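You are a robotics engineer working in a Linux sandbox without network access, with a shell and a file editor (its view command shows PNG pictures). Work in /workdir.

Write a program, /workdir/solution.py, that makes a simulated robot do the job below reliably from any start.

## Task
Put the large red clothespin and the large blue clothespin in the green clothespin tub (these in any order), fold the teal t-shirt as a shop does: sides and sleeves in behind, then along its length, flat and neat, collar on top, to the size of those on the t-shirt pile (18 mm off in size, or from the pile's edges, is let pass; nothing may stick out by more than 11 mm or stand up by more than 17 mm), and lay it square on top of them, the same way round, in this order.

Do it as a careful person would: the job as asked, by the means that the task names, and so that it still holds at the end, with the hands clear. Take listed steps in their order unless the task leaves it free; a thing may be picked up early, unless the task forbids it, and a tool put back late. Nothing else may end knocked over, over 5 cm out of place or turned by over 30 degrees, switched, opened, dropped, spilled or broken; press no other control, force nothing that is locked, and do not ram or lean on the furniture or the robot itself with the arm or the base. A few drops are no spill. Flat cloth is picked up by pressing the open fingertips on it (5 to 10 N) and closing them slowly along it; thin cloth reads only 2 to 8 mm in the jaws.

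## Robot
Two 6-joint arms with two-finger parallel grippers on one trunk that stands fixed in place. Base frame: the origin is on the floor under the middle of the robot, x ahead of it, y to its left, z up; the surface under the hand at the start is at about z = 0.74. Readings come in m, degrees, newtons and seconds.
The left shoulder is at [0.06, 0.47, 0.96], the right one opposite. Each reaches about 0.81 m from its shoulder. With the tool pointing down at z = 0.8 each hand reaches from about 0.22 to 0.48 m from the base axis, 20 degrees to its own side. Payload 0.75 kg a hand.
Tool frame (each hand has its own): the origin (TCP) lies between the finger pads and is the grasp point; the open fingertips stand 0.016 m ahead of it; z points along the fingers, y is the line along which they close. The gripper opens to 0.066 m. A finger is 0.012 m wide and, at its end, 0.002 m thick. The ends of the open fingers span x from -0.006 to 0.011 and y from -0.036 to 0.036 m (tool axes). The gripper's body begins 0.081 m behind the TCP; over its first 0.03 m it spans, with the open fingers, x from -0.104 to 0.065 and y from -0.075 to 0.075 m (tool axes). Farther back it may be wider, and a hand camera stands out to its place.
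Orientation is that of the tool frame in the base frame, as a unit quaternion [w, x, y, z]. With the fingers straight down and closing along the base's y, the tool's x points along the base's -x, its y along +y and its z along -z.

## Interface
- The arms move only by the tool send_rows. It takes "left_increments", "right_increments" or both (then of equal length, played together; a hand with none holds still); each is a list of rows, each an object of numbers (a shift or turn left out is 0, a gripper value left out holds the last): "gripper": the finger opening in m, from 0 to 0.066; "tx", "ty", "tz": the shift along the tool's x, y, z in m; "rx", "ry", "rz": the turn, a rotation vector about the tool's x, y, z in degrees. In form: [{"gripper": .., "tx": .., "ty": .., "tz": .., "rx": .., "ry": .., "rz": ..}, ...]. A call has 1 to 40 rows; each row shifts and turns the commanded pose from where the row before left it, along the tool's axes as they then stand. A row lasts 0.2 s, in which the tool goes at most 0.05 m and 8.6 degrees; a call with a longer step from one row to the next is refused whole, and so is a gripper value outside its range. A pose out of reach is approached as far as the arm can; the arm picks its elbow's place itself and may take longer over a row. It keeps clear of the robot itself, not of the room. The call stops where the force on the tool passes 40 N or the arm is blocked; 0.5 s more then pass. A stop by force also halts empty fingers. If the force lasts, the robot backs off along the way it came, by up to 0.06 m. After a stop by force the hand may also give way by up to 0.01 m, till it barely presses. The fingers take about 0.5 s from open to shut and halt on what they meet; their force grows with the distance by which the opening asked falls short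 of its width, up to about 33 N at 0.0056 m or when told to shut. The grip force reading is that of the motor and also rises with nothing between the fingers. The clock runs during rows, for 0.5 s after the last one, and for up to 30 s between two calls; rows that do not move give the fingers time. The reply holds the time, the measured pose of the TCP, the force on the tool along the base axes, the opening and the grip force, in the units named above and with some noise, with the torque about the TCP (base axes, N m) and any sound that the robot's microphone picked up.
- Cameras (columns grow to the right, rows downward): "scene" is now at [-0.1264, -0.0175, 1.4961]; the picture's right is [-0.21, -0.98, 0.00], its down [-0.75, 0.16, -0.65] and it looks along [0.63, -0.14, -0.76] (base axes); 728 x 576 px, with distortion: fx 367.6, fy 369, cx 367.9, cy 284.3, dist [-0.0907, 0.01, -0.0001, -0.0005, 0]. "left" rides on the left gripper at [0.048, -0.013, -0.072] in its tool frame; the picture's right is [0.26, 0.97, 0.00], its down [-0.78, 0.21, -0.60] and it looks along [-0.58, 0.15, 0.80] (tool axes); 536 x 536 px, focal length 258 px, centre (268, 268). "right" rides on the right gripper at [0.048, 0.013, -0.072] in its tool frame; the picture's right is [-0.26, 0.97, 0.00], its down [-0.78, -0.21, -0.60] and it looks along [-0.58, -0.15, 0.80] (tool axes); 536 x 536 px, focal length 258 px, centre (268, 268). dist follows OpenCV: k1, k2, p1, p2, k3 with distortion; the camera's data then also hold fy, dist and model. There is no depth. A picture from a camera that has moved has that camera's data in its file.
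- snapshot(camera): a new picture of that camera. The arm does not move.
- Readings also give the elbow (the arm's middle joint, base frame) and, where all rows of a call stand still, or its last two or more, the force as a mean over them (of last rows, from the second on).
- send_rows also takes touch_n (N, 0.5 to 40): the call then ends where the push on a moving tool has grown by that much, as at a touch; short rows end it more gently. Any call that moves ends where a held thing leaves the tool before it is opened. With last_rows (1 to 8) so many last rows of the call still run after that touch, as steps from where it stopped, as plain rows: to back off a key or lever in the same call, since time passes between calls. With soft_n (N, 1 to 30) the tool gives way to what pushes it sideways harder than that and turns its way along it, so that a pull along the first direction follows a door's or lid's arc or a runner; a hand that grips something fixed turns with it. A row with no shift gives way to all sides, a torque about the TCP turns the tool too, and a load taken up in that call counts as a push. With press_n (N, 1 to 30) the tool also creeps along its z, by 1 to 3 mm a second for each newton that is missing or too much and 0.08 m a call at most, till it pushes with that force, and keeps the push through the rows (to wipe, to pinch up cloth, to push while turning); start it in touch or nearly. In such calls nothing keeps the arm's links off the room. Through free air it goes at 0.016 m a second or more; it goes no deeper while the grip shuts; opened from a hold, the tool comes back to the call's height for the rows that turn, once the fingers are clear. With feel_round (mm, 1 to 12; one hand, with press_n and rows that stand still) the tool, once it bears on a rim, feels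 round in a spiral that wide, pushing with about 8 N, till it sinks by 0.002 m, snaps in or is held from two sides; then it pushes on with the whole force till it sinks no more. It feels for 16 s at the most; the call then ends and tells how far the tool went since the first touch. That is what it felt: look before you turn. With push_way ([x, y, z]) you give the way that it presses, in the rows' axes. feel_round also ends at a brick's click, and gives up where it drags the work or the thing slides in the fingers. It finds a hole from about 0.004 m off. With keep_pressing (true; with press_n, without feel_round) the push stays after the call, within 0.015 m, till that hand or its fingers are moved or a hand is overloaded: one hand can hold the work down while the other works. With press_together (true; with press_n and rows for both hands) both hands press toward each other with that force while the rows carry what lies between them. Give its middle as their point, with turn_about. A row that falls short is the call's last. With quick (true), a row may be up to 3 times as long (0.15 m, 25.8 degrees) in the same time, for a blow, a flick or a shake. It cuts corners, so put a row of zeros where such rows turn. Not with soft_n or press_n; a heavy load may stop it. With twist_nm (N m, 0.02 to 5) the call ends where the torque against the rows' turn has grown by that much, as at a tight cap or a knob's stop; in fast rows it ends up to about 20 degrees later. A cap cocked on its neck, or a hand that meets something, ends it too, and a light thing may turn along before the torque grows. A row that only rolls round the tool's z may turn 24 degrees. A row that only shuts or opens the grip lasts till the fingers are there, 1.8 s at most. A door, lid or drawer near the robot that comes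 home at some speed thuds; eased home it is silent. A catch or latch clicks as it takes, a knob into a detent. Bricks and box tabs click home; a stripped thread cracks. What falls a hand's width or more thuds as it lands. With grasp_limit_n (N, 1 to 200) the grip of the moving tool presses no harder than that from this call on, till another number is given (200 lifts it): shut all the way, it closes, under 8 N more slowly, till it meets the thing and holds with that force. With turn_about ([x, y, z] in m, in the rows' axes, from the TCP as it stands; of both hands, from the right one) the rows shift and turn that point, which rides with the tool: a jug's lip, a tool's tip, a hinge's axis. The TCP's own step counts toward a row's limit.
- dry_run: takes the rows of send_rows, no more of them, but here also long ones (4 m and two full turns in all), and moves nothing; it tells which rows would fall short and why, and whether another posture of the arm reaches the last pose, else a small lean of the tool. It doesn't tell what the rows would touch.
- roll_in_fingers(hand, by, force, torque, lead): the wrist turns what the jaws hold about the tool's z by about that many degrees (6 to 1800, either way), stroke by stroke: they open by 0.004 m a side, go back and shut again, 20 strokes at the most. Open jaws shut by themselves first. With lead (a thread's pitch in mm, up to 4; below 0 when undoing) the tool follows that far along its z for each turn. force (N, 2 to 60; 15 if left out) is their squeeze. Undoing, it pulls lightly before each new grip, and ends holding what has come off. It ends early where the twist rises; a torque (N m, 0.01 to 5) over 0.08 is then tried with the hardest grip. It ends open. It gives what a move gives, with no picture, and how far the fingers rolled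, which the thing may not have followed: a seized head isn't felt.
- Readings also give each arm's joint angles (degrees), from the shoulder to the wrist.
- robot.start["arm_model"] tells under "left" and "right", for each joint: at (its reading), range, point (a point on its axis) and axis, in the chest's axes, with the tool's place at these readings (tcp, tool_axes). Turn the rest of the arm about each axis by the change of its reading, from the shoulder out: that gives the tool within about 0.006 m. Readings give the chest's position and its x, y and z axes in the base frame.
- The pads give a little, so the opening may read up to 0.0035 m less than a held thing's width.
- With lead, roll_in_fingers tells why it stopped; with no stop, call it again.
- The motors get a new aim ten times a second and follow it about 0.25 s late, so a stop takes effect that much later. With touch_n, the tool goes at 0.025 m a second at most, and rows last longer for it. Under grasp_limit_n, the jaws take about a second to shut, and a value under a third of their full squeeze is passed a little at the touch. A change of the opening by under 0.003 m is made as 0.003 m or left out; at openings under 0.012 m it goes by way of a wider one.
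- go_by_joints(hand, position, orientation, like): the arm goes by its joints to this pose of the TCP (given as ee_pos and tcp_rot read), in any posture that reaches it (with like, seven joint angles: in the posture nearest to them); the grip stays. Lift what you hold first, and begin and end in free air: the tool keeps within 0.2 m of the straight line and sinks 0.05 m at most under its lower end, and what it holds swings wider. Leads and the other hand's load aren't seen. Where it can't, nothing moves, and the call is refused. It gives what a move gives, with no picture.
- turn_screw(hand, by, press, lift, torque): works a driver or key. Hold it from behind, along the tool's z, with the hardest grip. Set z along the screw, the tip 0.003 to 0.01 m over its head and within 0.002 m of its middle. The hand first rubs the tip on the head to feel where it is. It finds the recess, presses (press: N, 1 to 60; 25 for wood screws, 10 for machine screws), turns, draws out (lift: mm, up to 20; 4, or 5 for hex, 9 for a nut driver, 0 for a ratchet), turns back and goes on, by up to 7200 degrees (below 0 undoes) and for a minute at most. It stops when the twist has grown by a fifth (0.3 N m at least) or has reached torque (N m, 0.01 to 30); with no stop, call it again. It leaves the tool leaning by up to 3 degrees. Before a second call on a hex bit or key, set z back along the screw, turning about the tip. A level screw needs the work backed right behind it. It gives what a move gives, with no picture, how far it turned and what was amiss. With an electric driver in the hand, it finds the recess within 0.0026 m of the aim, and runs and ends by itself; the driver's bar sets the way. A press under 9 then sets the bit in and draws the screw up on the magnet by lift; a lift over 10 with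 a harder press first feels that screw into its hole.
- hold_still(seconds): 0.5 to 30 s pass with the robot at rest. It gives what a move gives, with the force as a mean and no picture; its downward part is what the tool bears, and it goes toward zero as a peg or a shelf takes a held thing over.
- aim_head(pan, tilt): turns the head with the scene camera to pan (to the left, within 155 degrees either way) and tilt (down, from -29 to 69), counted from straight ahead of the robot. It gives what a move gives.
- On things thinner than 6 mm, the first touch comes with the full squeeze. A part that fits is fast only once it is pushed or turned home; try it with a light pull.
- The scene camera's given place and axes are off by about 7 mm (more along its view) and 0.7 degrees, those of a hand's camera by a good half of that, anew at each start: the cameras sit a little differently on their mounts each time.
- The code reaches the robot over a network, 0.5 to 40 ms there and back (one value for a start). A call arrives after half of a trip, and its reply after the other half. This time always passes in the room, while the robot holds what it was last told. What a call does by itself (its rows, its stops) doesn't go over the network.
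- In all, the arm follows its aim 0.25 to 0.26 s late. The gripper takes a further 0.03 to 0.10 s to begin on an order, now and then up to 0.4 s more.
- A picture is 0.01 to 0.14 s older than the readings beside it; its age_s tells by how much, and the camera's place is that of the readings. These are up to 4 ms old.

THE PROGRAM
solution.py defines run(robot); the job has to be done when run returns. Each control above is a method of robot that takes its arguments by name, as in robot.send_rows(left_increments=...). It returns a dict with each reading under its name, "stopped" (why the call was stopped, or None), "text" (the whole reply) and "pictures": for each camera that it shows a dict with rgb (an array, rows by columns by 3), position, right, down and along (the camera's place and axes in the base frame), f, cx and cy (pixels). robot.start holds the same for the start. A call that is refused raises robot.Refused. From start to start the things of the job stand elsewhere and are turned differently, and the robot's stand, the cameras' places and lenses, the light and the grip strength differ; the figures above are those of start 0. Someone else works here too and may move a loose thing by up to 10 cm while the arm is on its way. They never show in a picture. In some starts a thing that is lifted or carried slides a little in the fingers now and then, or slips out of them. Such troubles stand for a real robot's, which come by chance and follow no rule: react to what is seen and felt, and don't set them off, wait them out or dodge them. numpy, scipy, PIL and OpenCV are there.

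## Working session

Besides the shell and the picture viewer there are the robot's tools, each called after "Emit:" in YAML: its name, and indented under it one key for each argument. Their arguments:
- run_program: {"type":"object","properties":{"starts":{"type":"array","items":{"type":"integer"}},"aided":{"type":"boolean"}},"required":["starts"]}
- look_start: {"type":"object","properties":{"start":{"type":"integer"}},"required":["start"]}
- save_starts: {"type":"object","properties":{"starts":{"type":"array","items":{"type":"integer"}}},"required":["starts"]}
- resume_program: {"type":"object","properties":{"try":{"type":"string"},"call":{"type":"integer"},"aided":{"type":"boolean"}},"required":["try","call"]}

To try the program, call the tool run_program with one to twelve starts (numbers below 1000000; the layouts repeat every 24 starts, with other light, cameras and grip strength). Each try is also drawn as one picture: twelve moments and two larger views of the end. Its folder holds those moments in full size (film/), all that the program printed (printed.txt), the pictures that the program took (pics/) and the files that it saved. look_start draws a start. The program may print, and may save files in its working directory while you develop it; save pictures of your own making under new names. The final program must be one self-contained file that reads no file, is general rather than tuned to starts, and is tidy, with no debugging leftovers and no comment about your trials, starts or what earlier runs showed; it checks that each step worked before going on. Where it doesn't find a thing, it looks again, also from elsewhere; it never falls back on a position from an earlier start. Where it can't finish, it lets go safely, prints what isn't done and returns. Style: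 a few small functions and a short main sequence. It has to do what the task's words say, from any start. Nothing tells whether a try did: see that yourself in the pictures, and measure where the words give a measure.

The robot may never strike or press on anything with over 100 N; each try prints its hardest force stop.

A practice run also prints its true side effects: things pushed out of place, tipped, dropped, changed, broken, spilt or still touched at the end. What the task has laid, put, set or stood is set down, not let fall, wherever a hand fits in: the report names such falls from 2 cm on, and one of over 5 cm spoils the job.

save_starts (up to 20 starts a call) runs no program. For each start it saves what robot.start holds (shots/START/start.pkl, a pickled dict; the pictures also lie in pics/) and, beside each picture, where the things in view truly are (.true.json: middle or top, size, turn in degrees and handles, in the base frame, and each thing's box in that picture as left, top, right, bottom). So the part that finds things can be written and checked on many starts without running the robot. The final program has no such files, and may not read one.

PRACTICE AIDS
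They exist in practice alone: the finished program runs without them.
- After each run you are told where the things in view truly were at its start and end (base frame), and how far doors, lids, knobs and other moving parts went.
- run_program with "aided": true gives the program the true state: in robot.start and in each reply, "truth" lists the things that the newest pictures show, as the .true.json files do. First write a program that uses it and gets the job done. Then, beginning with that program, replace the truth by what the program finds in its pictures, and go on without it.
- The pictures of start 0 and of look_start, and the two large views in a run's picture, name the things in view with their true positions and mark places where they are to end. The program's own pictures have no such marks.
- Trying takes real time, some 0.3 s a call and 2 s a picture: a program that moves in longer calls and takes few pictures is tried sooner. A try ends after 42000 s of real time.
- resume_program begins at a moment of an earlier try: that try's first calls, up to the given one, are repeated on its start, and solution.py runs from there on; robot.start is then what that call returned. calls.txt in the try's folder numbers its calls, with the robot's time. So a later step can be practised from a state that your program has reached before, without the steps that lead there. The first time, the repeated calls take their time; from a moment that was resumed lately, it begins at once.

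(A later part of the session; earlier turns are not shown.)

```bash
cd /workdir; wc -l src/*.py; cat src/d_shirt.py
```

```text
  155 src/a_geometry.py
  223 src/b_sight.py
  214 src/c_arms.py
  545 src/d_shirt.py
 1137 total

# ---------------------------------------------------------------- pinching cloth

def on_cloth(hand, point, yaw=None):
    """The fingertips on a point of the table, leaning if they can so that both touch it."""
    way = radial(hand, point)
    if yaw is not None and abs(near_angle(yaw, way) - way) < 40:
        way = near_angle(yaw, way)
    pose = reach(hand, point + UP * (TABLE + 0.012), yaw, toward=way)
    return shifted(pose, point + UP * TABLE - tips(pose))


def sunk(poses, opening, depth):
    """The poses with their lower fingertips this far below what they stand on."""
    return {h: landed(pose, opening, tips(pose)[2] - depth) for h, pose in poses.items()}


def pressed(poses, opening, depth, slant):
    """Sunk poses that allow for the arm: it is stiffer near its shoulder, and pressing makes the fingertips creep away from it."""
    def press(hand, pose):
        down = depth * min(1, apart(pose, SHOULDER[hand]) / 0.46) ** 1.5
        return landed(shifted(pose, -unit(radial(hand, pose)) * slant * down), opening, tips(pose)[2] - down)

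    return {h: press(h, pose) for h, pose in poses.items()}


def hover(arms, poses, opening):
    """Holds the open hands just over the cloth and corrects their poses for what the arms lag."""
    low = sunk(poses, opening, 0)
    arms.play(leg(raised(low, 0.075), opening), leg(raised(low, 0.027)))
    return {h: moved(h, pose, (arms.aim[h] - arms.pose(h))[:3] * [0.6, 0.6, 0.8]) for h, pose in poses.items()}


def nip(arms, poses, opening, least, slant=0.0):
    """Presses the open fingertips on the cloth and closes them slowly along it, harder where they catch too little."""
    hands = list(poses)
    for depth in (0.012, 0.018, 0.025):
        arms.play(leg(sunk(poses, opening, -0.015), opening), leg(sunk(poses, opening, -0.003)),
                  leg(pressed(poses, opening, depth - 0.003, slant), step=0.016),
                  leg(pressed(poses, 0.014, depth + 0.003, slant), 0.014, rows=3), leg(pressed(poses, 0, depth, slant), 0.0))
        poses = {h: pose for h, pose in poses.items() if arms.width(h) < least}
        if not poses or depth > 0.02:
            break
        opening = min(opening + 0.007, 0.066)
        arms.play(leg(sunk(poses, 0, 0), 0.03, rows=2), leg(sunk(poses, opening, -0.03), opening))
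    need(all(map(arms.holds, hands)), 'the fingers caught no cloth')


def within_reach(hand, point, scene):
    """The point, or else the nearest one on the cloth's edge that the hand can reach."""
    outline = cloth(scene, TABLE + 0.004 + point[2]) + UP * point[2]
    points = np.vstack([point, inward(outline, outline, 0.012)])
    points = points[(apart(points.T, SHOULDER[hand]) < 0.715) & (points[:, 0] > 0.275)]
    need(len(points), 'the t-shirt is out of reach')
    return points[apart(points.T, point).argmin()]


def pinch(arms, scene, points, yaws=None, least=0.0015):
    """Takes the cloth at these points, which each hand looks for again from close by."""
    points = {h: within_reach(h, point, scene) for h, point in points.items()}
    need(len(points) == 1 or apart(*points.values()) > 0.16 and points['left'][1] > points['right'][1] - 0.18, 'the hands would meet')
    poses = hover(arms, {h: on_cloth(h, point, yaws and yaws[h]) for h, point in points.items()}, 0.042)
    for hand, point in points.items():
        off = offset(scene, arms.look(hand), point + UP * (TABLE + 0.006), 'teal')
        arms.learn(scene, off)
        poses[hand] = tips_over(moved(hand, poses[hand], off), tips(poses[hand]) + off)
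    nip(arms, poses, 0.042, least)
    return {h: at(tips(pose), 0) for h, pose in poses.items()}


def carry(arms, *legs):
    arms.play(*legs)
    need(all(map(arms.holds, HANDS)), 'the t-shirt slipped out')


# ---------------------------------------------------------------- laying the shirt out

def lay_toward(arms, site):
    """Lifts the shirt between both hands and lays it down toward the robot."""
    left, right = (at(tips(arms.aim[h]), 0) for h in HANDS)
    span, angle, yaws = apart(left, right), near_angle(heading(left - right), 90, 360), {h: arms.aim[h][3] for h in HANDS}

    def hold(point, z, part=1.0, lean=0):
        turn = (92 - angle) * part
        return leg(pair(point, span, angle + turn, z, {h: yaws[h] + turn / 2 for h in HANDS}, lean), step=0.04)

    carry(arms, hold((left + right) / 2, 0.9, 0.1), hold([0.48, site.y + 0.06], 1.15, 0.55, 20),
          hold([0.68, site.y], 1.2, lean=20), leg(HANDS, rows=2),
          *(hold([site.near + x, site.y], z) for x, z in ((0.36, 1.1), (0.18, 0.91), (0.04, 0.79), (0, 0.768))))
    let_go(arms)


def take_trailing(arms, holder, angle):
    """Draws the shirt out with one hand and takes the tip that trails with the other."""
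    way = ((0.44, 0.05, 1.0), (0.42, -0.07, 1.28), (0.42, -0.07, 1.28), (0.4, 0.17, 1.07), (0.38, 0.38, 0.86))
    dangle(arms, holder, *([x, y * SIDE[holder], z] for x, y, z in way))
    scene = arms.look()
    outline = cloth(scene)
    pinch(arms, scene, {OTHER[holder]: inward(tip(outline, angle), outline, 0.012)})


def drag(arms, scene, hand, point, to):
    pinch(arms, scene, {hand: point})
    arms.play(leg(raised({hand: arms.aim[hand]}, 0.04)), leg({hand: reach(hand, at(to, 0.775), arms.aim[hand][3])}, step=0.03))
    let_go(arms, hands=[hand])


def spread(arms, site, scene, outline):
    """Draws a heap out by a tip, takes the tip that trails and lays the shirt down between the two."""
    twice, site.handled = site.handled, True
    first = inward(tip(outline, 85), outline, 0.016)
    if apart(first, SHOULDER['left']) > 0.695:
        drag(arms, scene, 'right', first, [0.45, 0.08])
        scene = arms.look()
        outline = cloth(scene)
        first = inward(tip(outline, 85), outline, 0.016)
    pinch(arms, scene, {'left': first}, {'left': heading(first - outline.mean(0)) - 105})
    holder, angle = 'left', -50
    if twice:
        take_trailing(arms, 'left', -90)
        arms.play(leg({'left': moved('left', arms.aim['left'], -UP * 0.09)}))
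        let_go(arms, hands=['left'])
        holder, angle = 'right', 90
    for tries_left in (2, 1, 0):
        try:
            take_trailing(arms, holder, angle)
            return lay_toward(arms, site)
        except Miss:
            if not (tries_left and arms.holds(holder)):
                raise
            let_go(arms, hands=[OTHER[holder]])


def turn_over(arms, site, scene, outline):
    """Lays a shirt that is spread askew down anew, by its far tip and the end that lies farther from it."""
    far = tip(outline, 0)
    end = max(tip(outline, 90), tip(outline, -90), key=lambda point: apart(point, far))
    points = sorted((inward(point, outline, 0.012) for point in (far, end)), key=lambda point: -point[1])
    pinch(arms, scene, dict(zip(HANDS, points)))
    lay_toward(arms, site)


def hem_corners(outline, angle):
    """The hem's corners, shared out so that the hands reach least far."""
    corners = [inward(tip(outline, angle + 180 + aside), outline, 0.008) for aside in (-45, 45)]
    shares = [dict(zip(HANDS, order)) for order in (corners, corners[::-1]) if order[0][1] > order[1][1] - 0.12]
    return min(shares, key=lambda share: max(apart(share[h], SHOULDER[h]) for h in HANDS))


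def draw_left(arms, site, scene, outline):
    """Brings a hem that lies to the right within reach of the left hand."""
    point = inward(tip(outline, 90, 0.03), outline, 0.008)
    drag(arms, scene, 'left', point, [min(point[0], 0.5), min(point[1] + 0.15, site.left - 0.02)])


def lay_by_hem(arms, site, scene, outline, angle):
    """Lets the shirt hang from the hem's corners and lays it down away from the robot."""
    points = pinch(arms, scene, hem_corners(outline, angle))
    span, end = apart(*points.values()), min(site.near + 0.39, 0.685)
    way = ((0.47, 1.0, 20), (0.32, 1.27, 35), (0.2, 1.27, 35), (0.2, 1.27, 35), (0.28, 1.16, 25),
           (end - 0.17, 0.91, 20), (end - 0.04, 0.79, 20), (end, 0.765, 20))
    carry(arms, *(leg(pair([x, site.y * (0.7 - x) / 0.5], span, 90, z, lean=lean), rows=2) for x, z, lean in way))
    let_go(arms)


def lay_by_side(arms, site, scene, outline, angle, side):
    """Takes one side by hem and shoulder and lays it nearest to the robot, the collar to the right."""
    corner, angle = side_line(outline, angle, side)
    u, v = unit(angle), unit(angle + 90) * side
    neck = collar(outline, corner - v * BODY_WIDTH / 2, angle) if side > 0 else None
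    aside = -0.022 if neck is None else (neck - corner) @ v + 0.15
    hem = corner - v * 0.016 + u * (ends(outline, corner, angle, -0.022 * side)[0] + 0.016)
    shoulder = corner + v * (aside - 0.005) + u * (ends(outline, corner, angle, aside * side)[1] - 0.014)
    while apart(hem, SHOULDER['left']) > 0.68 and apart(hem, corner) < 0.08:
        hem = hem + u * 0.003
    while shoulder[0] < site.near and apart(shoulder, corner) > 0.33:
        shoulder = shoulder - u * 0.003
    need(apart(hem, shoulder) > 0.25, 'the side of the t-shirt is not seen')
    pinch(arms, scene, {'left': hem, 'right': shoulder})
    lay_toward(arms, site)


def fold_lines(outline, angle):
    """The frame of a shirt that lies crosswise, taken from its far edge, and its neck (or None)."""
    corner, angle = side_line(outline, angle, 1)
    origin = corner - unit(angle + 90) * BODY_WIDTH / 2
    return origin, angle, collar(outline, origin, angle)


def next_move(scene, outline, moves):
    """The step and its arguments that bring the shirt nearer to lying flat and crosswise, front up; None if it does."""
    (angle, misfit), size = hem_angle(outline), area(outline)
    if misfit < 0.013 and abs(angle + 90) < 30 and size > 0.11:
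        origin, axis, neck = fold_lines(outline, angle)
        straight = size > 0.135 and neck is not None and abs((neck - origin) @ unit(axis + 90)) < 0.04
        if straight and front_rib(scene, neck, axis) > 0.048:
            return None
        if straight or misfit < 0.0095:
            return lay_by_side, angle, 1
    if misfit < 0.008 and abs(angle + 180) < 30 and np.ptp(outline @ unit(angle)) > 0.435:
        return lay_by_side, angle, -1
    if misfit < (0.011 if size > 0.085 else 0.008) and abs(angle + 90) > 30:
        far = unit(angle)[1] > 0.7 and apart(hem_corners(outline, angle)['left'], SHOULDER['left']) > 0.675
        return (draw_left,) if far and draw_left not in moves[-1:] else (lay_by_hem, angle)
    return (turn_over,) if moves and np.ptp(outline[:, 1]) > 0.42 else (spread,)


def lay_out(arms, site):
    moves = []
    while len(moves) < 18:
        scene = arms.look()
        outline = cloth(scene)
        move = next_move(scene, outline, moves)
        if move is None:
            return scene
        step, *args = (spread,) if moves[-4:] == [move[0]] * 4 else move
        moves.append(step)
        try:
            attempt(arms, 1, step, site, scene, outline, *args)
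        except Miss:
            moves.append(step)
    raise Miss('the t-shirt does not come to lie flat')


# ---------------------------------------------------------------- folding

def take_far_fold(arms, scene):
    """Lifts the shirt at hem and shoulder by the line on which its far side is to fold; returns that line's length."""
    outline = cloth(scene)
    origin, angle, neck = fold_lines(outline, hem_angle(outline)[0])
    u, v = unit(angle), unit(angle + 90)
    at_shoulder = FAR_FOLD - 0.003 + (neck - origin) @ v
    points = {'left': origin + v * FAR_FOLD + u * (ends(outline, origin, angle, FAR_FOLD)[0] + 0.014),
              'right': origin + v * at_shoulder + u * (ends(outline, origin, angle, at_shoulder)[1] - 0.017)}
    yaws = {'left': angle, 'right': angle + 180}
    points = pinch(arms, scene, points, yaws, 0.0033)
    span = apart(*points.values()) + 0.014
    carry(arms, leg(pair(sum(points.values()) / 2 - v * 0.04, span, angle + 180, 0.9, yaws), step=0.035))
    return span


def far_fold_at(site, span, x, z, backs=(0, 0), step=0.03):
    """The held line so far beyond the strip's near edge and above the table."""
    u, v = unit(STRIP_ANGLE), unit(STRIP_ANGLE + 90)
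    return leg({h: reach(h, at(site.strip, TABLE + z) + u * along + v * (x + FAR_FOLD - 0.19 - back), STRIP_ANGLE + 90 - 90 * SIDE[h])
                for h, along, back in zip(HANDS, (-0.228, span - 0.228), backs)}, step=step)


def lay_in_z(arms, site, span, wider):
    """Lets the shirt hang from its far fold, drags the near side straight and lays the rest back over it, so that both sides go in behind."""
    def hold(x, z, step, more=wider, backs=(0, SHOULDER_BACK)):
        return far_fold_at(site, span, x + more, z + more, backs, step)

    carry(arms, far_fold_at(site, span, 0.15, 0.2, step=0.04), hold(0.245, 0.41, 0.04, 0), leg(HANDS, rows=2),
          hold(0.21, 0.37, 0.027, 0), hold(0.055, 0.205, 0.028, 0), hold(-0.05, 0.208, 0.027), hold(-0.035, 0.168, 0.027),
          hold(0.074, 0.116, 0.022, backs=(0, 0)), hold(0.13, 0.066, 0.022, backs=(0, 0)),
          far_fold_at(site, span, 0.19 + 2 * wider, 0.028, step=0.022))


def fold_sides(arms, site, scene):
    span, wider = take_far_fold(arms, scene), STRIP_WIDTH - 0.193
    for _ in range(4):
        lay_in_z(arms, site, span, wider)
        lack = STRIP_WIDTH - np.diff(edges(cloth(arms.look(), TABLE + 0.008), site.strip, STRIP_ANGLE, (-0.04, 0.04))).mean()
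        if abs(lack) < 0.005:
            break
        wider += np.clip(0.6 * lack, -0.01, 0.01)
    let_go(arms, 0.022)


def edges(outline, origin, angle, stations):
    """How far to the left of a line the outline's right and left edges lie, at these distances along it."""
    return np.array([ends(outline, origin + unit(angle) * along, angle + 90, 0) for along in stations])


def strip_of(scene):
    """Outline, direction and cross-fold middle of the shirt with its sides folded in."""
    outline = cloth(scene, TABLE + 0.008)
    corners, angles = zip(*(side_line(outline, STRIP_ANGLE, side, 0.08, 0.36) for side in (1, -1)))
    origin, angle = np.mean(corners, 0), np.mean(angles)
    length = ((outline - origin) @ unit(angle)).max()
    need(length > SHIRT_LENGTH - 0.03 and np.ptp(outline @ unit(angle + 90)) < PILE_WIDTH + 0.03, 'the sides are not folded in')
    middle = origin + unit(angle) * (length / 2 + 0.005)
    return outline, angle, middle + unit(angle + 90) * (edges(outline, middle, angle, (-0.04, 0.04)).mean() - 0.002)


def across_middle(angle, middle, pitch):
    """Both hands on the strip's cross fold, leaning apart to come close; the right one leans back by this pitch."""
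    v = unit(angle + 90)
    for span in np.arange(GRIP_SPAN, 0.14, 0.004):
        poses = {h: straddling(h, at(middle, TABLE) + v * s * span / 2, angle, 38, pitch * (s < 0), (1, 12, 3)) for h, s in SIDE.items()}
        if sum(SIDE[h] * (pose[:3] + rot(pose).apply(GRIPPER_CORNER)) for h, pose in poses.items()) @ v > 0.008:
            break
    return poses


def take_middle(arms, angle, middle):
    """Pinches all layers of the strip. The hands line up by seeing each other, and the stretched right one levels its fingertips."""
    hover(arms, across_middle(angle, middle, PRESS_PITCH), BITE)
    pics = {h: arms.look(h) for h in HANDS}
    left, right = (tips_aside(pics[OTHER[h]], tips(arms.pose(h)), angle, BITE) for h in HANDS)
    ahead = np.clip(0.7 * (left - right), -0.02, 0.02) - 0.003
    poses = hover(arms, across_middle(angle, middle, PRESS_PITCH - horizon_tilt(pics['right'])), BITE)
    nip(arms, {h: shifted(pose, -unit(angle) * SIDE[h] * ahead / 2) for h, pose in poses.items()}, BITE, 0.0056, 0.65)


class Hang:
    """The strip as it hangs folded in half between the hands."""

    def __init__(self, arms, angle, middle):
        v = unit(angle + 90)
        self.asides = {h: (tips(arms.pose(h)) - middle) @ v for h in HANDS}
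        self.outs = {h: -SIDE[h] * np.degrees(np.arcsin(rot(arms.aim[h]).apply(UP) @ v)) for h in HANDS}
        self.roll, self.wider, self.skew = 22, 0.018, -0.006

    def at(self, point, z, angle, pitch=0, roll=1.0, part=1.0, step=0.03):
        """The fold's middle at this point; where the left hand falls short, the right one stays beside it."""
        u, v, poses = unit(angle), unit(angle + 90), {}
        for h, s in SIDE.items():
            off = v * self.asides[h] + (v * self.wider + u * self.skew) * s * part / 2
            poses[h] = straddling(h, at(point, z) + off, angle, self.outs[h] + roll * self.roll, pitch, (1, 1.2, 3))
            point = tips(poses[h]) - off
        return leg(poses, step=step)

    def over(self, pile, along, height, pitch, roll=1.0, step=0.022):
        return self.at(pile[0] + unit(pile[1]) * (along - PILE_LENGTH / 2), PILE_TOP + height, pile[1], pitch, roll, step=step)


def lift_middle(arms, hang, angle, middle, pile):
    turn = pile[1] - angle
    carry(arms, hang.at(middle, 0.82, angle, roll=0, part=0.5, step=0.02),
          hang.at([0.37, middle[1] - 0.03], 0.99, angle + turn * 0.2, 8, 0.1), hang.at([0.41, 0.03], 1.055, angle + turn * 0.55, 15, 0.2),
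          hang.at([0.47, -0.06], 1.06, angle + turn * 0.9, 28, 0.6))


def drape(arms, hang, pile):
    """Lets the hanging ends down behind the pile's far edge and draws the fold nearly to its near edge."""
    carry(arms, hang.over(pile, 0.278, 0.272, 38, step=0.035), leg(HANDS, rows=2), hang.over(pile, 0.278, 0.215, 36),
          hang.over(pile, 0.23, 0.195, 32), hang.over(pile, 0.167, 0.15, 26), hang.over(pile, 0.1, 0.088, 19, 0.8),
          hang.over(pile, 0.06, 0.054, 15, 0.6), hang.over(pile, 0.038, 0.038, 14, 0.5, 0.015))


def to_go(arms, hand, middle, yaw):
    """How far a hand's camera sees the held fold from its place over the pile's near edge."""
    u, v, cells = unit(yaw), unit(yaw + 90), square(70, 0.001)[:, 50:91]
    edge = at(middle, PILE_TOP - 0.01) - u * 0.112 + v * 0.06 * SIDE[hand]
    points = edge + u * cells[..., :1] + v * cells[..., 1:2]
    seen = points[signs(arms.look(hand), points, 'orange') > 0]
    return tips(arms.pose(hand)) @ u - (np.percentile(seen @ u, 0.5) if len(seen) > 30 else edge @ u) - 0.018


def drape_evenly(arms, hang, pile):
    """Drapes the strip again until its far end has spread and lies in the pile's middle."""
    aim = pile
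    for drapes in range(1, 5):
        drape(arms, hang, aim)
        sides = edges(cloth(arms.look(), PILE_TOP + 0.014), *pile, (0.05, 0.07, 0.09))
        aside, width = (sides.max() + sides.min()) / 2, np.ptp(sides)
        if drapes == 4 or abs(aside) < 0.006 and width > PILE_WIDTH + (0.01 if drapes == 1 else -0.006):
            return
        hang.skew = np.clip(hang.skew + aside, -0.022, 0.012)
        aim = aim[0] - unit(pile[1] + 90) * np.clip(0.35 * aside, -0.008, 0.008), pile[1]
        carry(arms, hang.over(aim, 0.1, 0.13, 20, 0.8, 0.04), hang.over(aim, 0.18, 0.21, 31, step=0.04))


def lay_on_pile(arms, strip, pile):
    """Lifts the strip, which folds it in half, and draws it over the pile with the hem's half below."""
    _, angle, middle = strip
    take_middle(arms, angle, middle)
    hang = Hang(arms, angle, middle)
    lift_middle(arms, hang, angle, middle, pile)
    drape_evenly(arms, hang, pile)
    for part, most, down in ((0.8, 0.035, 0.004), (1.0, 0.012, 0.01)):
        pulls = {h: np.clip(part * to_go(arms, h, *pile), -0.003, most) for h in HANDS}
        arms.play(leg({h: moved(h, arms.aim[h], -unit(pile[1]) * pull - UP * down) for h, pull in pulls.items()}, step=0.01))
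    leave_fold(arms)
    pat_flat(arms, *pile)
    check_edges(arms, *pile)


def leave_fold(arms):
    arms.play(leg(HANDS, 0.03, rows=3),
              leg({h: moved(h, arms.aim[h], UP * 0.007 - rot(arms.aim[h]).apply(UP) * 0.035) for h in HANDS}, step=0.014))
    park(arms)


def pat_flat(arms, middle, yaw):
    """Presses the fold and then the rest of the folded shirt down with the open fingertips."""
    spots = ((-0.095, -0.045, 0), (-0.095, 0.045, 0), (-0.075, 0, 0), (-0.05, -0.08, 90), (0.04, -0.085, 90),
             (0.04, 0.085, 90), (-0.05, 0.08, 90), (-0.04, 0, 0), (0.02, 0, 0))
    legs = []
    for u, v, turn in spots:
        pose = reach('right', at(middle + unit(yaw) * u + unit(yaw + 90) * v, 0.8), yaw + turn)
        above, down = ({'right': landed(pose, 0.066, PILE_TOP + height)} for height in (0.054, 0.002))
        legs += [leg(above, 0.066), leg(down, step=0.02), leg(['right']), leg(above)]
    arms.play(leg(raised(legs[0][0], 0.05)), *legs)
    park(arms, ['right'])


def check_edges(arms, middle, yaw):
    outline = cloth(arms.look(), PILE_TOP + 0.014) - middle
    out = np.array([np.percentile(outline @ unit(yaw + turn), 95) for turn in (0, 180, 90, -90)])
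    out -= np.repeat([PILE_LENGTH, PILE_WIDTH], 2) / 2
    need(abs(out).max() < 0.03, 'the t-shirt does not lie square on the pile')


# ---------------------------------------------------------------- the pile

def see_pile(arms):
    """The outline of the pile's top t-shirt."""
    arms.play(leg({'right': reach('right', [0.6, -0.6, 1.12], 0)}))
    scene = arms.look()
    for colour, z in (('orange', PILE_TOP - 0.01), ('teal', PILE_TOP + 0.012)):
        with suppress(Miss):
            outline = cloth(scene, z, colour, GRID[GRID[:, 0, 0] < 0.85][:, GRID[0, :, 1] < 0.05])
            if 0.036 < area(outline) < 0.06:
                return outline
    raise Miss('the t-shirt pile is not seen')


def push_pile(arms, pile, goal, lean, lag):
    """Pushes the pile's side with both fingertips along the arc that ends at the goal; the hand comes down upright, clear of the wall."""
    (centre, yaw), turn = pile, goal[1] - pile[1]
    chord = (goal[0] - centre) / np.sinc(turn / 360)
    along, across = chord @ unit(yaw + turn / 2), chord @ unit(yaw + turn / 2 + 90)
    side = np.copysign(1, across)
    lever = np.clip((0.008 * np.radians(turn) - side * PILE_WIDTH / 2 * along) / (side * max(abs(across), 0.01)), -0.06, 0.06)

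    def at_side(part, gap, height=0.002):
        now, mean = yaw + turn * part, yaw + turn * part / 2
        point = centre + (unit(mean) * along + unit(mean + 90) * across) * part * np.sinc(part * turn / 360)
        point = point + unit(now) * lever - unit(now + 90) * side * (PILE_WIDTH / 2 + gap)
        pose = pose_at(at(point, 0.76), now + 90 * side, lean - 300 * max(gap - 0.006, 0), now + 90 * side)
        pose = moved('right', pose, toward=now)
        opening = min(0.066, 0.007 / (1e-6 + abs(rot(pose).apply([0, 1, 0])[2])))
        pose = landed(tips_over(pose, point), opening, TABLE + 0.002)
        return leg({'right': moved('right', pose, UP * (height - 0.002))}, opening, 0.02 if height < 0.01 else 0.045)

    arms.play(at_side(0, 0.043, 0.12), at_side(0, 0.043), *(at_side(part, 0.012 - (0.012 + lag) * part) for part in np.linspace(0, 1, 8)),
              at_side(1, 0.037), at_side(1, 0.037, 0.12))


def move_pile(arms, site, goal):
    """The pile goes square to the side that is pushed, so a long way is made of two arcs."""
    lean, lag = (22, 0.011) if site.covered else (15, 0.003)
    for _ in range(7):
        (middle, yaw), stage = site.pile, goal
        way, across = goal[0] - middle, unit(yaw + 90)
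        if abs(way @ across) < 0.02:
            return
        if np.linalg.norm(way) > 0.19:
            turned = np.clip(2 * near_angle(heading(way) - 90, 0) - (yaw + goal[1]) / 2, -33, 33)
            stage = middle + unit((yaw + turned) / 2 + 90) * way[1] * 0.55, turned
        with suppress(Miss):
            attempt(arms, 1, push_pile, site.pile, stage, lean, lag)
        site.pile = box(see_pile(arms))
        short = (stage[0] - site.pile[0]) @ across * np.sign(way @ across)
        lag = min(lag + np.clip(short - 0.012, 0, 0.015), 0.035)
    raise Miss('the t-shirt pile does not move')


def put_pile_back(arms, site):
    if site.pile_home:
        move_pile(arms, site, site.pile_home)
        park(arms, ['right'])
        need(apart(site.pile[0], site.pile_home[0]) < 0.045, 'the pile is not where it stood')


def pull_off(arms, site):
    """Takes a badly laid t-shirt off the pile again."""
    scene = arms.look()
    outline = cloth(scene)
    point = inward(tip(outline, 90), outline, 0.012)
    if apart(point, site.pile[0]) < 0.21:
        point = site.pile[0] + unit(site.pile[1] + 90) * 0.085 + UP * 0.05
    pinch(arms, scene, {'left': point})
    arms.play(leg(raised({'left': arms.aim['left']}, 0.09)))
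    lower_in_heap(arms, 'left')
    let_go(arms)
    site.pile, site.covered = box(see_pile(arms)), False


def fold_onto_pile(arms, site):
    """Folds the shirt and lays it on the pile, which is brought within reach of both hands for that."""
    if site.covered:
        attempt(arms, 3, pull_off, site)
    put_pile_back(arms, site)
    fold_sides(arms, site, lay_out(arms, site))
    strip = strip_of(arms.look())
    site.pile = box(see_pile(arms))
    site.pile_home = site.pile_home or site.pile
    move_pile(arms, site, (at([max(0.408, site.near + 0.115), strip[0][:, 1].min() - 0.108], 0), 17))
    site.covered = True
    lay_on_pile(arms, strip, site.pile)


# ---------------------------------------------------------------- the job

class Site:
    """Where on the table the work is done, and what has become of the shirt, the pile and the tub so far."""

    def __init__(self, arms):
        front, self.left = table_edges(arms.look())
        self.near = max(0.285, front + 0.028)
        self.strip = at([max(0.405, front + 0.165), min(0.132, self.left - 0.26)], 0)
        self.y = np.clip(see_pile(arms)[:, 1].max() + 0.29, 0, 0.06)
        self.handled = self.covered = False
        self.pile = self.pile_home = self.tub_home = None
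        park(arms, ['right'])


def stow_pins(arms, site):
    attempt(arms, 4, stow_pin, site, 'red', -0.014)
    attempt(arms, 4, stow_pin, site, 'blue', 0.014)


def clear_room(arms, site):
    site.tub_home = site.tub_home or find(arms, 'green', site)[1]
    aside = min(0.43, site.left - 0.08)
    carry_tub(arms, site, at([0.83 - 0.4 * aside, aside], 0))


def put_tub_back(arms, site):
    if site.tub_home:
        carry_tub(arms, site, site.tub_home[0])


def done(arms, what, tries, step, *args):
    """Whether a part of the job worked; if it did not, the hands have let go and that is printed."""
    try:
        return attempt(arms, tries, step, *args) or True
    except Miss as trouble:
        print(f'Not done: {what} ({trouble})')


def run(robot):
    arms = Arms(robot)
    robot.aim_head(pan=0, tilt=46)
    park(arms)
    site = done(arms, 'any of the job', 2, Site)
    if site and done(arms, 'the clothespins and the t-shirt', 1, stow_pins, site):
        if done(arms, 'the t-shirt', 3, clear_room, site):
            done(arms, 'the t-shirt', 3, fold_onto_pile, site)
        done(arms, 'putting the pile back', 2, put_pile_back, site)
        done(arms, 'putting the tub back', 3, put_tub_back, site)
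```

```bash
cd /workdir; cat src/a_geometry.py src/c_arms.py
```

```text
"""Puts the clothespins in their tub, then spreads the t-shirt, folds it and lays it on the pile.

A pose is [x, y, z, yaw, lean along x, lean along y], in m and degrees; with no lean the fingers point down.
A shirt's frame has its origin in the middle of the hem, u toward the collar and v across.
"""
import re
from contextlib import suppress

import cv2
import numpy as np
from scipy.spatial import cKDTree
from scipy.spatial.transform import Rotation as Rot

TABLE, PILE_TOP = 0.74, 0.781
BODY_WIDTH, SHIRT_LENGTH = 0.345, 0.485
PILE_LENGTH, PILE_WIDTH = 0.244, 0.215
# The shirt with its sides folded in: its width and direction, and how far apart and open the hands take it.
STRIP_WIDTH, STRIP_ANGLE, GRIP_SPAN, BITE = 0.197, -76, 0.1, 0.06
FAR_FOLD, SHOULDER_BACK = 0.091, 0.018
# The degrees by which pressing down turns a hand at full stretch.
PRESS_PITCH = 2.5
HANDS = ('left', 'right')
SIDE = {'left': 1, 'right': -1}
OTHER = {'left': 'right', 'right': 'left'}
SHOULDER = {h: np.array([0.06, 0.47 * s, 0.96]) for h, s in SIDE.items()}
DOWN = Rot.from_matrix(np.diag([-1.0, 1.0, -1.0]))
UP = np.array([0.0, 0.0, 1.0])
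FINGERTIPS, GRIPPER_CORNER = np.array([0.002, 0.0, 0.016]), np.array([-0.104, 0.0, -0.081])
# Lowest hue, highest hue and least saturation.
COLOURS = {'red': (-15, 12, 0.3), 'orange': (14, 27, 0.42), 'green': (110, 155, 0.33),
           'teal': (162, 203, 0.22), 'blue': (212, 240, 0.33)}
# Length, width, foot and top of the rigid things, by their colour.
THINGS = {'red': (0.084, 0.018, 0.745, 0.753), 'blue': (0.084, 0.018, 0.745, 0.753),
          'green': (0.124, 0.094, 0.744, 0.778)}
CELL = 0.002
GRID = np.stack(np.meshgrid(np.arange(0.1, 1.0, CELL), np.arange(-1.0, 0.75, CELL), [0.0], indexing='ij'), -1)[:, :, 0]


class Miss(Exception):
    """A step did not work."""


def need(condition, what):
    if not condition:
        raise Miss(what)


# ---------------------------------------------------------------- geometry

def unit(angle):
    return np.array([np.cos(np.radians(angle)), np.sin(np.radians(angle)), 0.0])


def heading(vector):
    return np.degrees(np.arctan2(vector[1], vector[0]))


def near_angle(angle, to, period=180.0):
    return to + (angle - to + period / 2) % period - period / 2


def at(point, z):
    return np.array([point[0], point[1], z], float)


def apart(p, q):
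    return np.hypot(p[0] - q[0], p[1] - q[1])


def radial(hand, point):
    return heading(at(point, 0) - SHOULDER[hand])


def rot(pose):
    return Rot.from_rotvec([pose[5], -pose[4], 0], degrees=True) * Rot.from_euler('z', pose[3], degrees=True) * DOWN


def pose_at(point, yaw, lean=0.0, toward=0.0):
    return np.array([*point, yaw, *(lean * unit(toward))[:2]], float)


def pose_from(hand, point, turn):
    z = turn.apply(UP)
    pose = pose_at(point, 0, np.degrees(np.arccos(np.clip(-z[2], -1, 1))), heading(z))
    pose[3] = near_angle(-np.degrees((rot(pose).inv() * turn).as_rotvec()[2]), radial(hand, point), 360)
    return pose


def shifted(pose, by):
    return pose + np.array([*by, 0, 0, 0])


def tips(pose):
    return pose[:3] + rot(pose).apply(FINGERTIPS)


def tips_over(pose, point):
    return shifted(pose, at(point, 0) - at(tips(pose), 0))


def landed(pose, opening, z):
    """The pose at the height at which its lowest fingertip is at z."""
    corners = rot(pose).apply([[x, y * opening / 2, 0.016] for x in (-0.006, 0.011) for y in (-1, 1)])
    return shifted(pose, UP * (z - corners[:, 2].min() - pose[2]))


def strain(hand, pose):
    """Above zero where the wrist is out of reach or the upper arm would lie too low."""
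    wrist = pose[:3] - rot(pose).apply(UP * 0.2) - SHOULDER[hand]
    far = np.linalg.norm(wrist)
    upper_arm = np.arcsin(wrist[2] / far) + np.arccos(min((far ** 2 + 0.0035) / (0.6116 * far), 1))
    return max(far - 0.588, (np.radians(11) - upper_arm) * 0.05)


def moved(hand, pose, by=(0, 0, 0), toward=None):
    """The shifted pose, leaning as much more as its reach takes."""
    pose = shifted(pose, by)
    degree = pose_at([0, 0, 0], 0, 1, radial(hand, pose) if toward is None else toward)
    while strain(hand, pose) > max(0, strain(hand, pose + degree)):
        pose = pose + degree
    return pose


def reach(hand, point, yaw=None, lean=0.0, toward=None):
    toward = radial(hand, point) if toward is None else toward
    return moved(hand, pose_at(point, radial(hand, point) if yaw is None else yaw, lean, toward), toward=toward)


def pair(middle, span, angle, z, yaws=None, lean=0):
    """Both hands on a level line that points from the right one to the left one at this angle."""
    return {h: reach(h, at(at(middle, 0) + unit(angle) * s * span / 2, z), yaws and yaws[h], lean)
            for h, s in SIDE.items()}


def straddling(hand, point, angle, out, pitch, cost):
    """The fingertips on a point, closing along angle and leaning out and back, as nearly as the wrist allows."""
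    give = np.stack(np.meshgrid(np.arange(-30, 73, 3), np.arange(-39, 55, 3), np.arange(-20, 21, 5)), -1).reshape(-1, 3)
    tries = give[np.argsort(np.linalg.norm(give * cost, axis=1))] + [out, pitch, angle]
    yaw = -90 * SIDE[hand]
    for some in np.split(tries, [30, 600]):
        turns = Rot.from_euler('xyz', some * [-SIDE[hand], -1, 1], degrees=True) * rot(pose_at(point, yaw))
        wrist = point - turns.apply(UP * 0.216) - SHOULDER[hand]
        far, way = np.linalg.norm(wrist, axis=1), np.arctan2(wrist[:, 1], wrist[:, 0])
        slope = np.arcsin(wrist[:, 2] / far) - np.arccos(np.minimum((far ** 2 - 0.0035) / (0.6 * far), 1))
        forearm = Rot.from_euler('ZY', np.c_[way, -np.pi / 2 - slope]) * DOWN
        roll, bend, twist = (forearm.inv() * turns).as_euler('ZYZ', degrees=True).T
        fits = (far < 0.588) & (turns.apply(UP)[:, 2] < -0.1) & (abs(roll) < 105)
        fits &= (bend * np.cos(np.radians(roll)) > 12) | (bend > 42)
        fits &= abs(near_angle(-twist, angle + yaw - np.degrees(way), 360)) < 166
        for i in np.flatnonzero(fits):
            pose = pose_from(hand, point - turns[i].apply(FINGERTIPS), turns[i])
            if strain(hand, pose) <= 0:
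                return pose
    return straddling(hand, point - unit(radial(hand, point)) * 0.004, angle, out, pitch, cost)


# ---------------------------------------------------------------- the arms

def leg(poses, opening=None, step=0.045, rows=1):
    """A straight move of hands to their poses; hands that are only named stay where they are."""
    return poses if isinstance(poses, dict) else dict.fromkeys(poses), opening, step, rows


def rows_needed(start, goal, step):
    way = np.linspace(start, goal, 5)
    turn = 4 * max(np.degrees((rot(a).inv() * rot(b)).magnitude()) for a, b in zip(way, way[1:]))
    return int(np.ceil(max(np.linalg.norm((goal - start)[:3]) / step, turn / 8)))


def row(start, goal):
    back = rot(start).inv()
    numbers = *back.apply((goal - start)[:3]), *(back * rot(goal)).as_rotvec(degrees=True)
    return dict(zip(('tx', 'ty', 'tz', 'rx', 'ry', 'rz'), map(float, numbers)))


class Arms:
    """The robot, with the poses that it was last told and what is known of its cameras' errors."""

    def __init__(self, robot):
        self.robot, self.reading, self.errors = robot, robot.start, []
        self.aim = {h: self.pose(h) for h in HANDS}
        pictures = robot.start['pictures']
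        self.white = {camera: white_of(pic['rgb']) for camera, pic in pictures.items()}
        self.mount = {h: mount_error(pictures[h], self.pose(h), self.width(h)) for h in HANDS}

    def pose(self, hand):
        turn = Rot.from_quat(np.roll(self.reading[hand + '_tcp_rot'], -1))
        return pose_from(hand, self.reading[hand + '_ee_pos'], turn)

    def width(self, hand):
        return min(self.reading[hand + '_grip_width'], 0.066)

    def holds(self, hand):
        return 0.0008 < self.width(hand) < 0.02

    def look(self, camera='scene'):
        pic = {**self.robot.snapshot(camera=camera)['pictures'][camera], 'camera': camera, 'white': self.white[camera]}
        if camera == 'scene':
            error = np.median(self.errors[-7:] or [np.zeros(3)], axis=0)
        else:
            error = self.mount[camera] @ [pic['right'], pic['down'], pic['along']]
        return {**pic, 'error': error, 'position': pic['position'] + error}

    def learn(self, pic, off):
        """Notes that a hand found a thing so far from where the picture showed it."""
        if pic['camera'] == 'scene' and np.linalg.norm(off) < 0.035:
            self.errors.append(pic['error'] + off)

    def play(self, *legs):
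        """Plays the legs one after the other; a leg that is out of reach is followed as far as it goes."""
        rows = {h: [] for h in HANDS if any(h in poses for poses, *_ in legs)}
        widths, ends_at = {h: self.width(h) for h in rows}, [0]
        for poses, opening, step, count in legs:
            goals = {h: self.aim[h] if poses.get(h) is None else poses[h] for h in rows}
            count = max(count, *(rows_needed(self.aim[h], goals[h], step) for h in rows))
            for h in rows:
                way = np.linspace(self.aim[h], goals[h], count + 1)
                rows[h] += map(row, way, way[1:])
                if h in poses and opening is not None and abs(opening - widths[h]) > 0.001:
                    for one, width in zip(rows[h][-count:], np.linspace(widths[h], opening, count + 1)[1:]):
                        one['gripper'] = widths[h] = float(width)
            self.aim.update(goals)
            ends_at.append(ends_at[-1] + count)
        for first in range(0, ends_at[-1], 40):
            try:
                self.reading = self.robot.send_rows(**{h + '_increments': rows[h][first:first + 40] for h in rows})
            except self.robot.Refused as refusal:
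                self.reading = {**self.reading, 'stopped': f'refused: {refusal}'}
            short = re.search(r'out of reach.*?row (\d+)', self.reading['text'])
            if short or self.reading['stopped']:
                self.aim.update({h: self.pose(h) for h in rows})
                need(not self.reading['stopped'], self.reading['stopped'])
                played = np.searchsorted(ends_at, first + int(short[1]))
                return self.play(leg(list(legs[played - 1][0]), legs[played - 1][1]), *legs[played:])


def raised(poses, by):
    return {h: moved(h, pose, UP * by) for h, pose in poses.items()}


def park(arms, hands=HANDS):
    arms.play(leg(raised({h: arms.aim[h] for h in hands}, 0.07)),
              leg({h: pose_at([0.33, 0.5 * SIDE[h], 1.0], 0) for h in hands}))


def let_go(arms, opening=0.035, hands=HANDS):
    arms.play(leg({h: shifted(arms.aim[h], UP * 0.003) for h in hands}, opening, rows=2))
    park(arms, hands)


def dangle(arms, hand, *way):
    """Leads the cloth that hangs from one hand through these points."""
    yaw = near_angle(arms.aim[hand][3], -40 * SIDE[hand], 360)
    arms.play(*(leg({hand: reach(hand, point, yaw, 20)}, rows=2) for point in way))


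def lower_in_heap(arms, hand):
    y = 0.14 + 0.04 * SIDE[hand]
    dangle(arms, hand, [0.44, 0.05, 1.0], [0.45, y, 1.25], [0.45, y, 1.25], [0.45, y, 0.8])


def put_down(arms):
    """After a miss: lowers whatever is still held, lets go and clears the view."""
    holding = [h for h in HANDS if arms.holds(h)]
    with suppress(Miss):
        if len(holding) == 1 and arms.aim[holding[0]][2] > 0.87:
            let_go(arms, hands=[OTHER[holding[0]]])
            lower_in_heap(arms, holding[0])
        if holding:
            arms.play(leg({h: moved(h, arms.aim[h], UP * min(0, 0.765 - arms.aim[h][2])) for h in holding}, step=0.02))
    with suppress(Miss):
        let_go(arms)


def attempt(arms, tries, step, *args):
    for tries_left in reversed(range(tries)):
        try:
            return step(arms, *args)
        except Miss:
            put_down(arms)
            if not tries_left:
                raise


# ---------------------------------------------------------------- clothespins and tub

def find(arms, colour, site):
    """A picture that shows a rigid thing, and its place; the hands' cameras help where the head's does not see it."""
    for camera in ('scene', *HANDS):
        if camera in HANDS:
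            arms.play(leg({camera: reach(camera, [0.42, 0.22 * SIDE[camera], 1.05], 0)}))
        pic = arms.look(camera)
        if camera in HANDS:
            park(arms, [camera])
        place = locate(pic, colour, GRID[:, GRID[0, :, 1] < site.left])
        if place:
            return pic, place
    raise Miss(f'nothing {colour} is seen')


def take(arms, pose, lift, thinnest):
    poses = {'left': shifted(pose, at(arms.aim['left'] - arms.pose('left'), 0) * 0.5)}
    arms.play(leg(raised(poses, 0.03)), leg(poses, step=0.015), leg(['left'], 0.0), leg(raised(poses, lift), step=0.03))
    need(thinnest < arms.width('left') < 0.022, 'the grip is empty')


def take_pin(arms, site, colour):
    """Comes down on a clothespin, looking at it again from two heights, and lifts it."""
    def on_pin(middle, yaw):
        return reach('left', at(middle, 0.757), near_angle(yaw, radial('left', middle)))

    pic, seen = find(arms, colour, site)
    pin = seen
    for height in (0.09, 0.035):
        poses = {'left': on_pin(*pin)}
        arms.play(leg(raised(poses, 0.09), 0.045), leg(raised(poses, height)))
        pin = locate(arms.look('left'), colour, pin[0] + square(90, CELL))
        need(pin, f'the {colour} clothespin is not where it was seen')
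    arms.learn(pic, pin[0] - seen[0])
    take(arms, on_pin(*pin), 0.075, 0.01)


def over_tub(arms, site, tub, pose_for, opening=None):
    """Brings the left hand over the tub and follows it if it has been moved meanwhile."""
    arms.play(leg(raised({'left': pose_for(*tub)}, 0.07), opening))
    for _ in range(4):
        before, tub = tub, locate(arms.look(), 'green', tub[0] + square(100, CELL), 0.3)
        if tub is None:
            arms.play(leg({'left': reach('left', [0.32, site.left - 0.08, 0.85])}))
            tub = find(arms, 'green', site)[1]
        arms.play(leg(raised({'left': pose_for(*tub)}, 0.07)))
        if apart(before[0], tub[0]) < 0.025 and abs(near_angle(before[1] - tub[1], 0)) < 15:
            return tub
    raise Miss('the tub is not where it was seen')


def stow_pin(arms, site, colour, aside):
    def in_lane(middle, yaw):
        yaw = near_angle(yaw, radial('left', middle))
        pose = reach('left', at(middle + unit(yaw + 90) * aside, 0.759), yaw)
        return moved('left', pose, at(pose[4:], 0) * 0.0002)

    pic, tub = find(arms, 'green', site)
    if in_tub(pic, tub, colour):
        return
    take_pin(arms, site, colour)
    tub = over_tub(arms, site, tub, in_lane)
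    need(arms.holds('left'), f'the {colour} clothespin slipped out')
    poses = {'left': shifted(in_lane(*tub), at(arms.aim['left'] - arms.pose('left'), 0) * 0.5)}
    arms.play(leg(raised(poses, 0.06)), leg(poses, step=0.02), leg(['left'], rows=3), leg(['left'], 0.025, rows=2),
              leg(raised(poses, 0.09)))
    need(in_tub(arms.look('left'), tub, colour), f'the {colour} clothespin is not in the tub')
    park(arms, ['left'])


def carry_tub(arms, site, goal):
    """Carries the tub by its nearer long wall, just clear of the table."""
    def on_wall(middle, yaw):
        way = radial('left', (middle + goal) / 2)
        wall = middle - unit(near_angle(yaw + 90, way)) * 0.048
        pose = moved('left', reach('left', at(wall, 0.777), near_angle(yaw, way)), goal - middle)
        return shifted(pose, middle - goal)

    tub = over_tub(arms, site, find(arms, 'green', site)[1], on_wall, 0.05)
    take(arms, on_wall(*tub), 0.015, 0.0008)
    poses = {'left': shifted(on_wall(*tub), goal - tub[0])}
    arms.play(leg(raised(poses, 0.015), step=0.03), leg(poses))
    let_go(arms, hands=['left'])
    need(apart(find(arms, 'green', site)[1][0], goal) < 0.035, 'the tub is not where it should be')
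```

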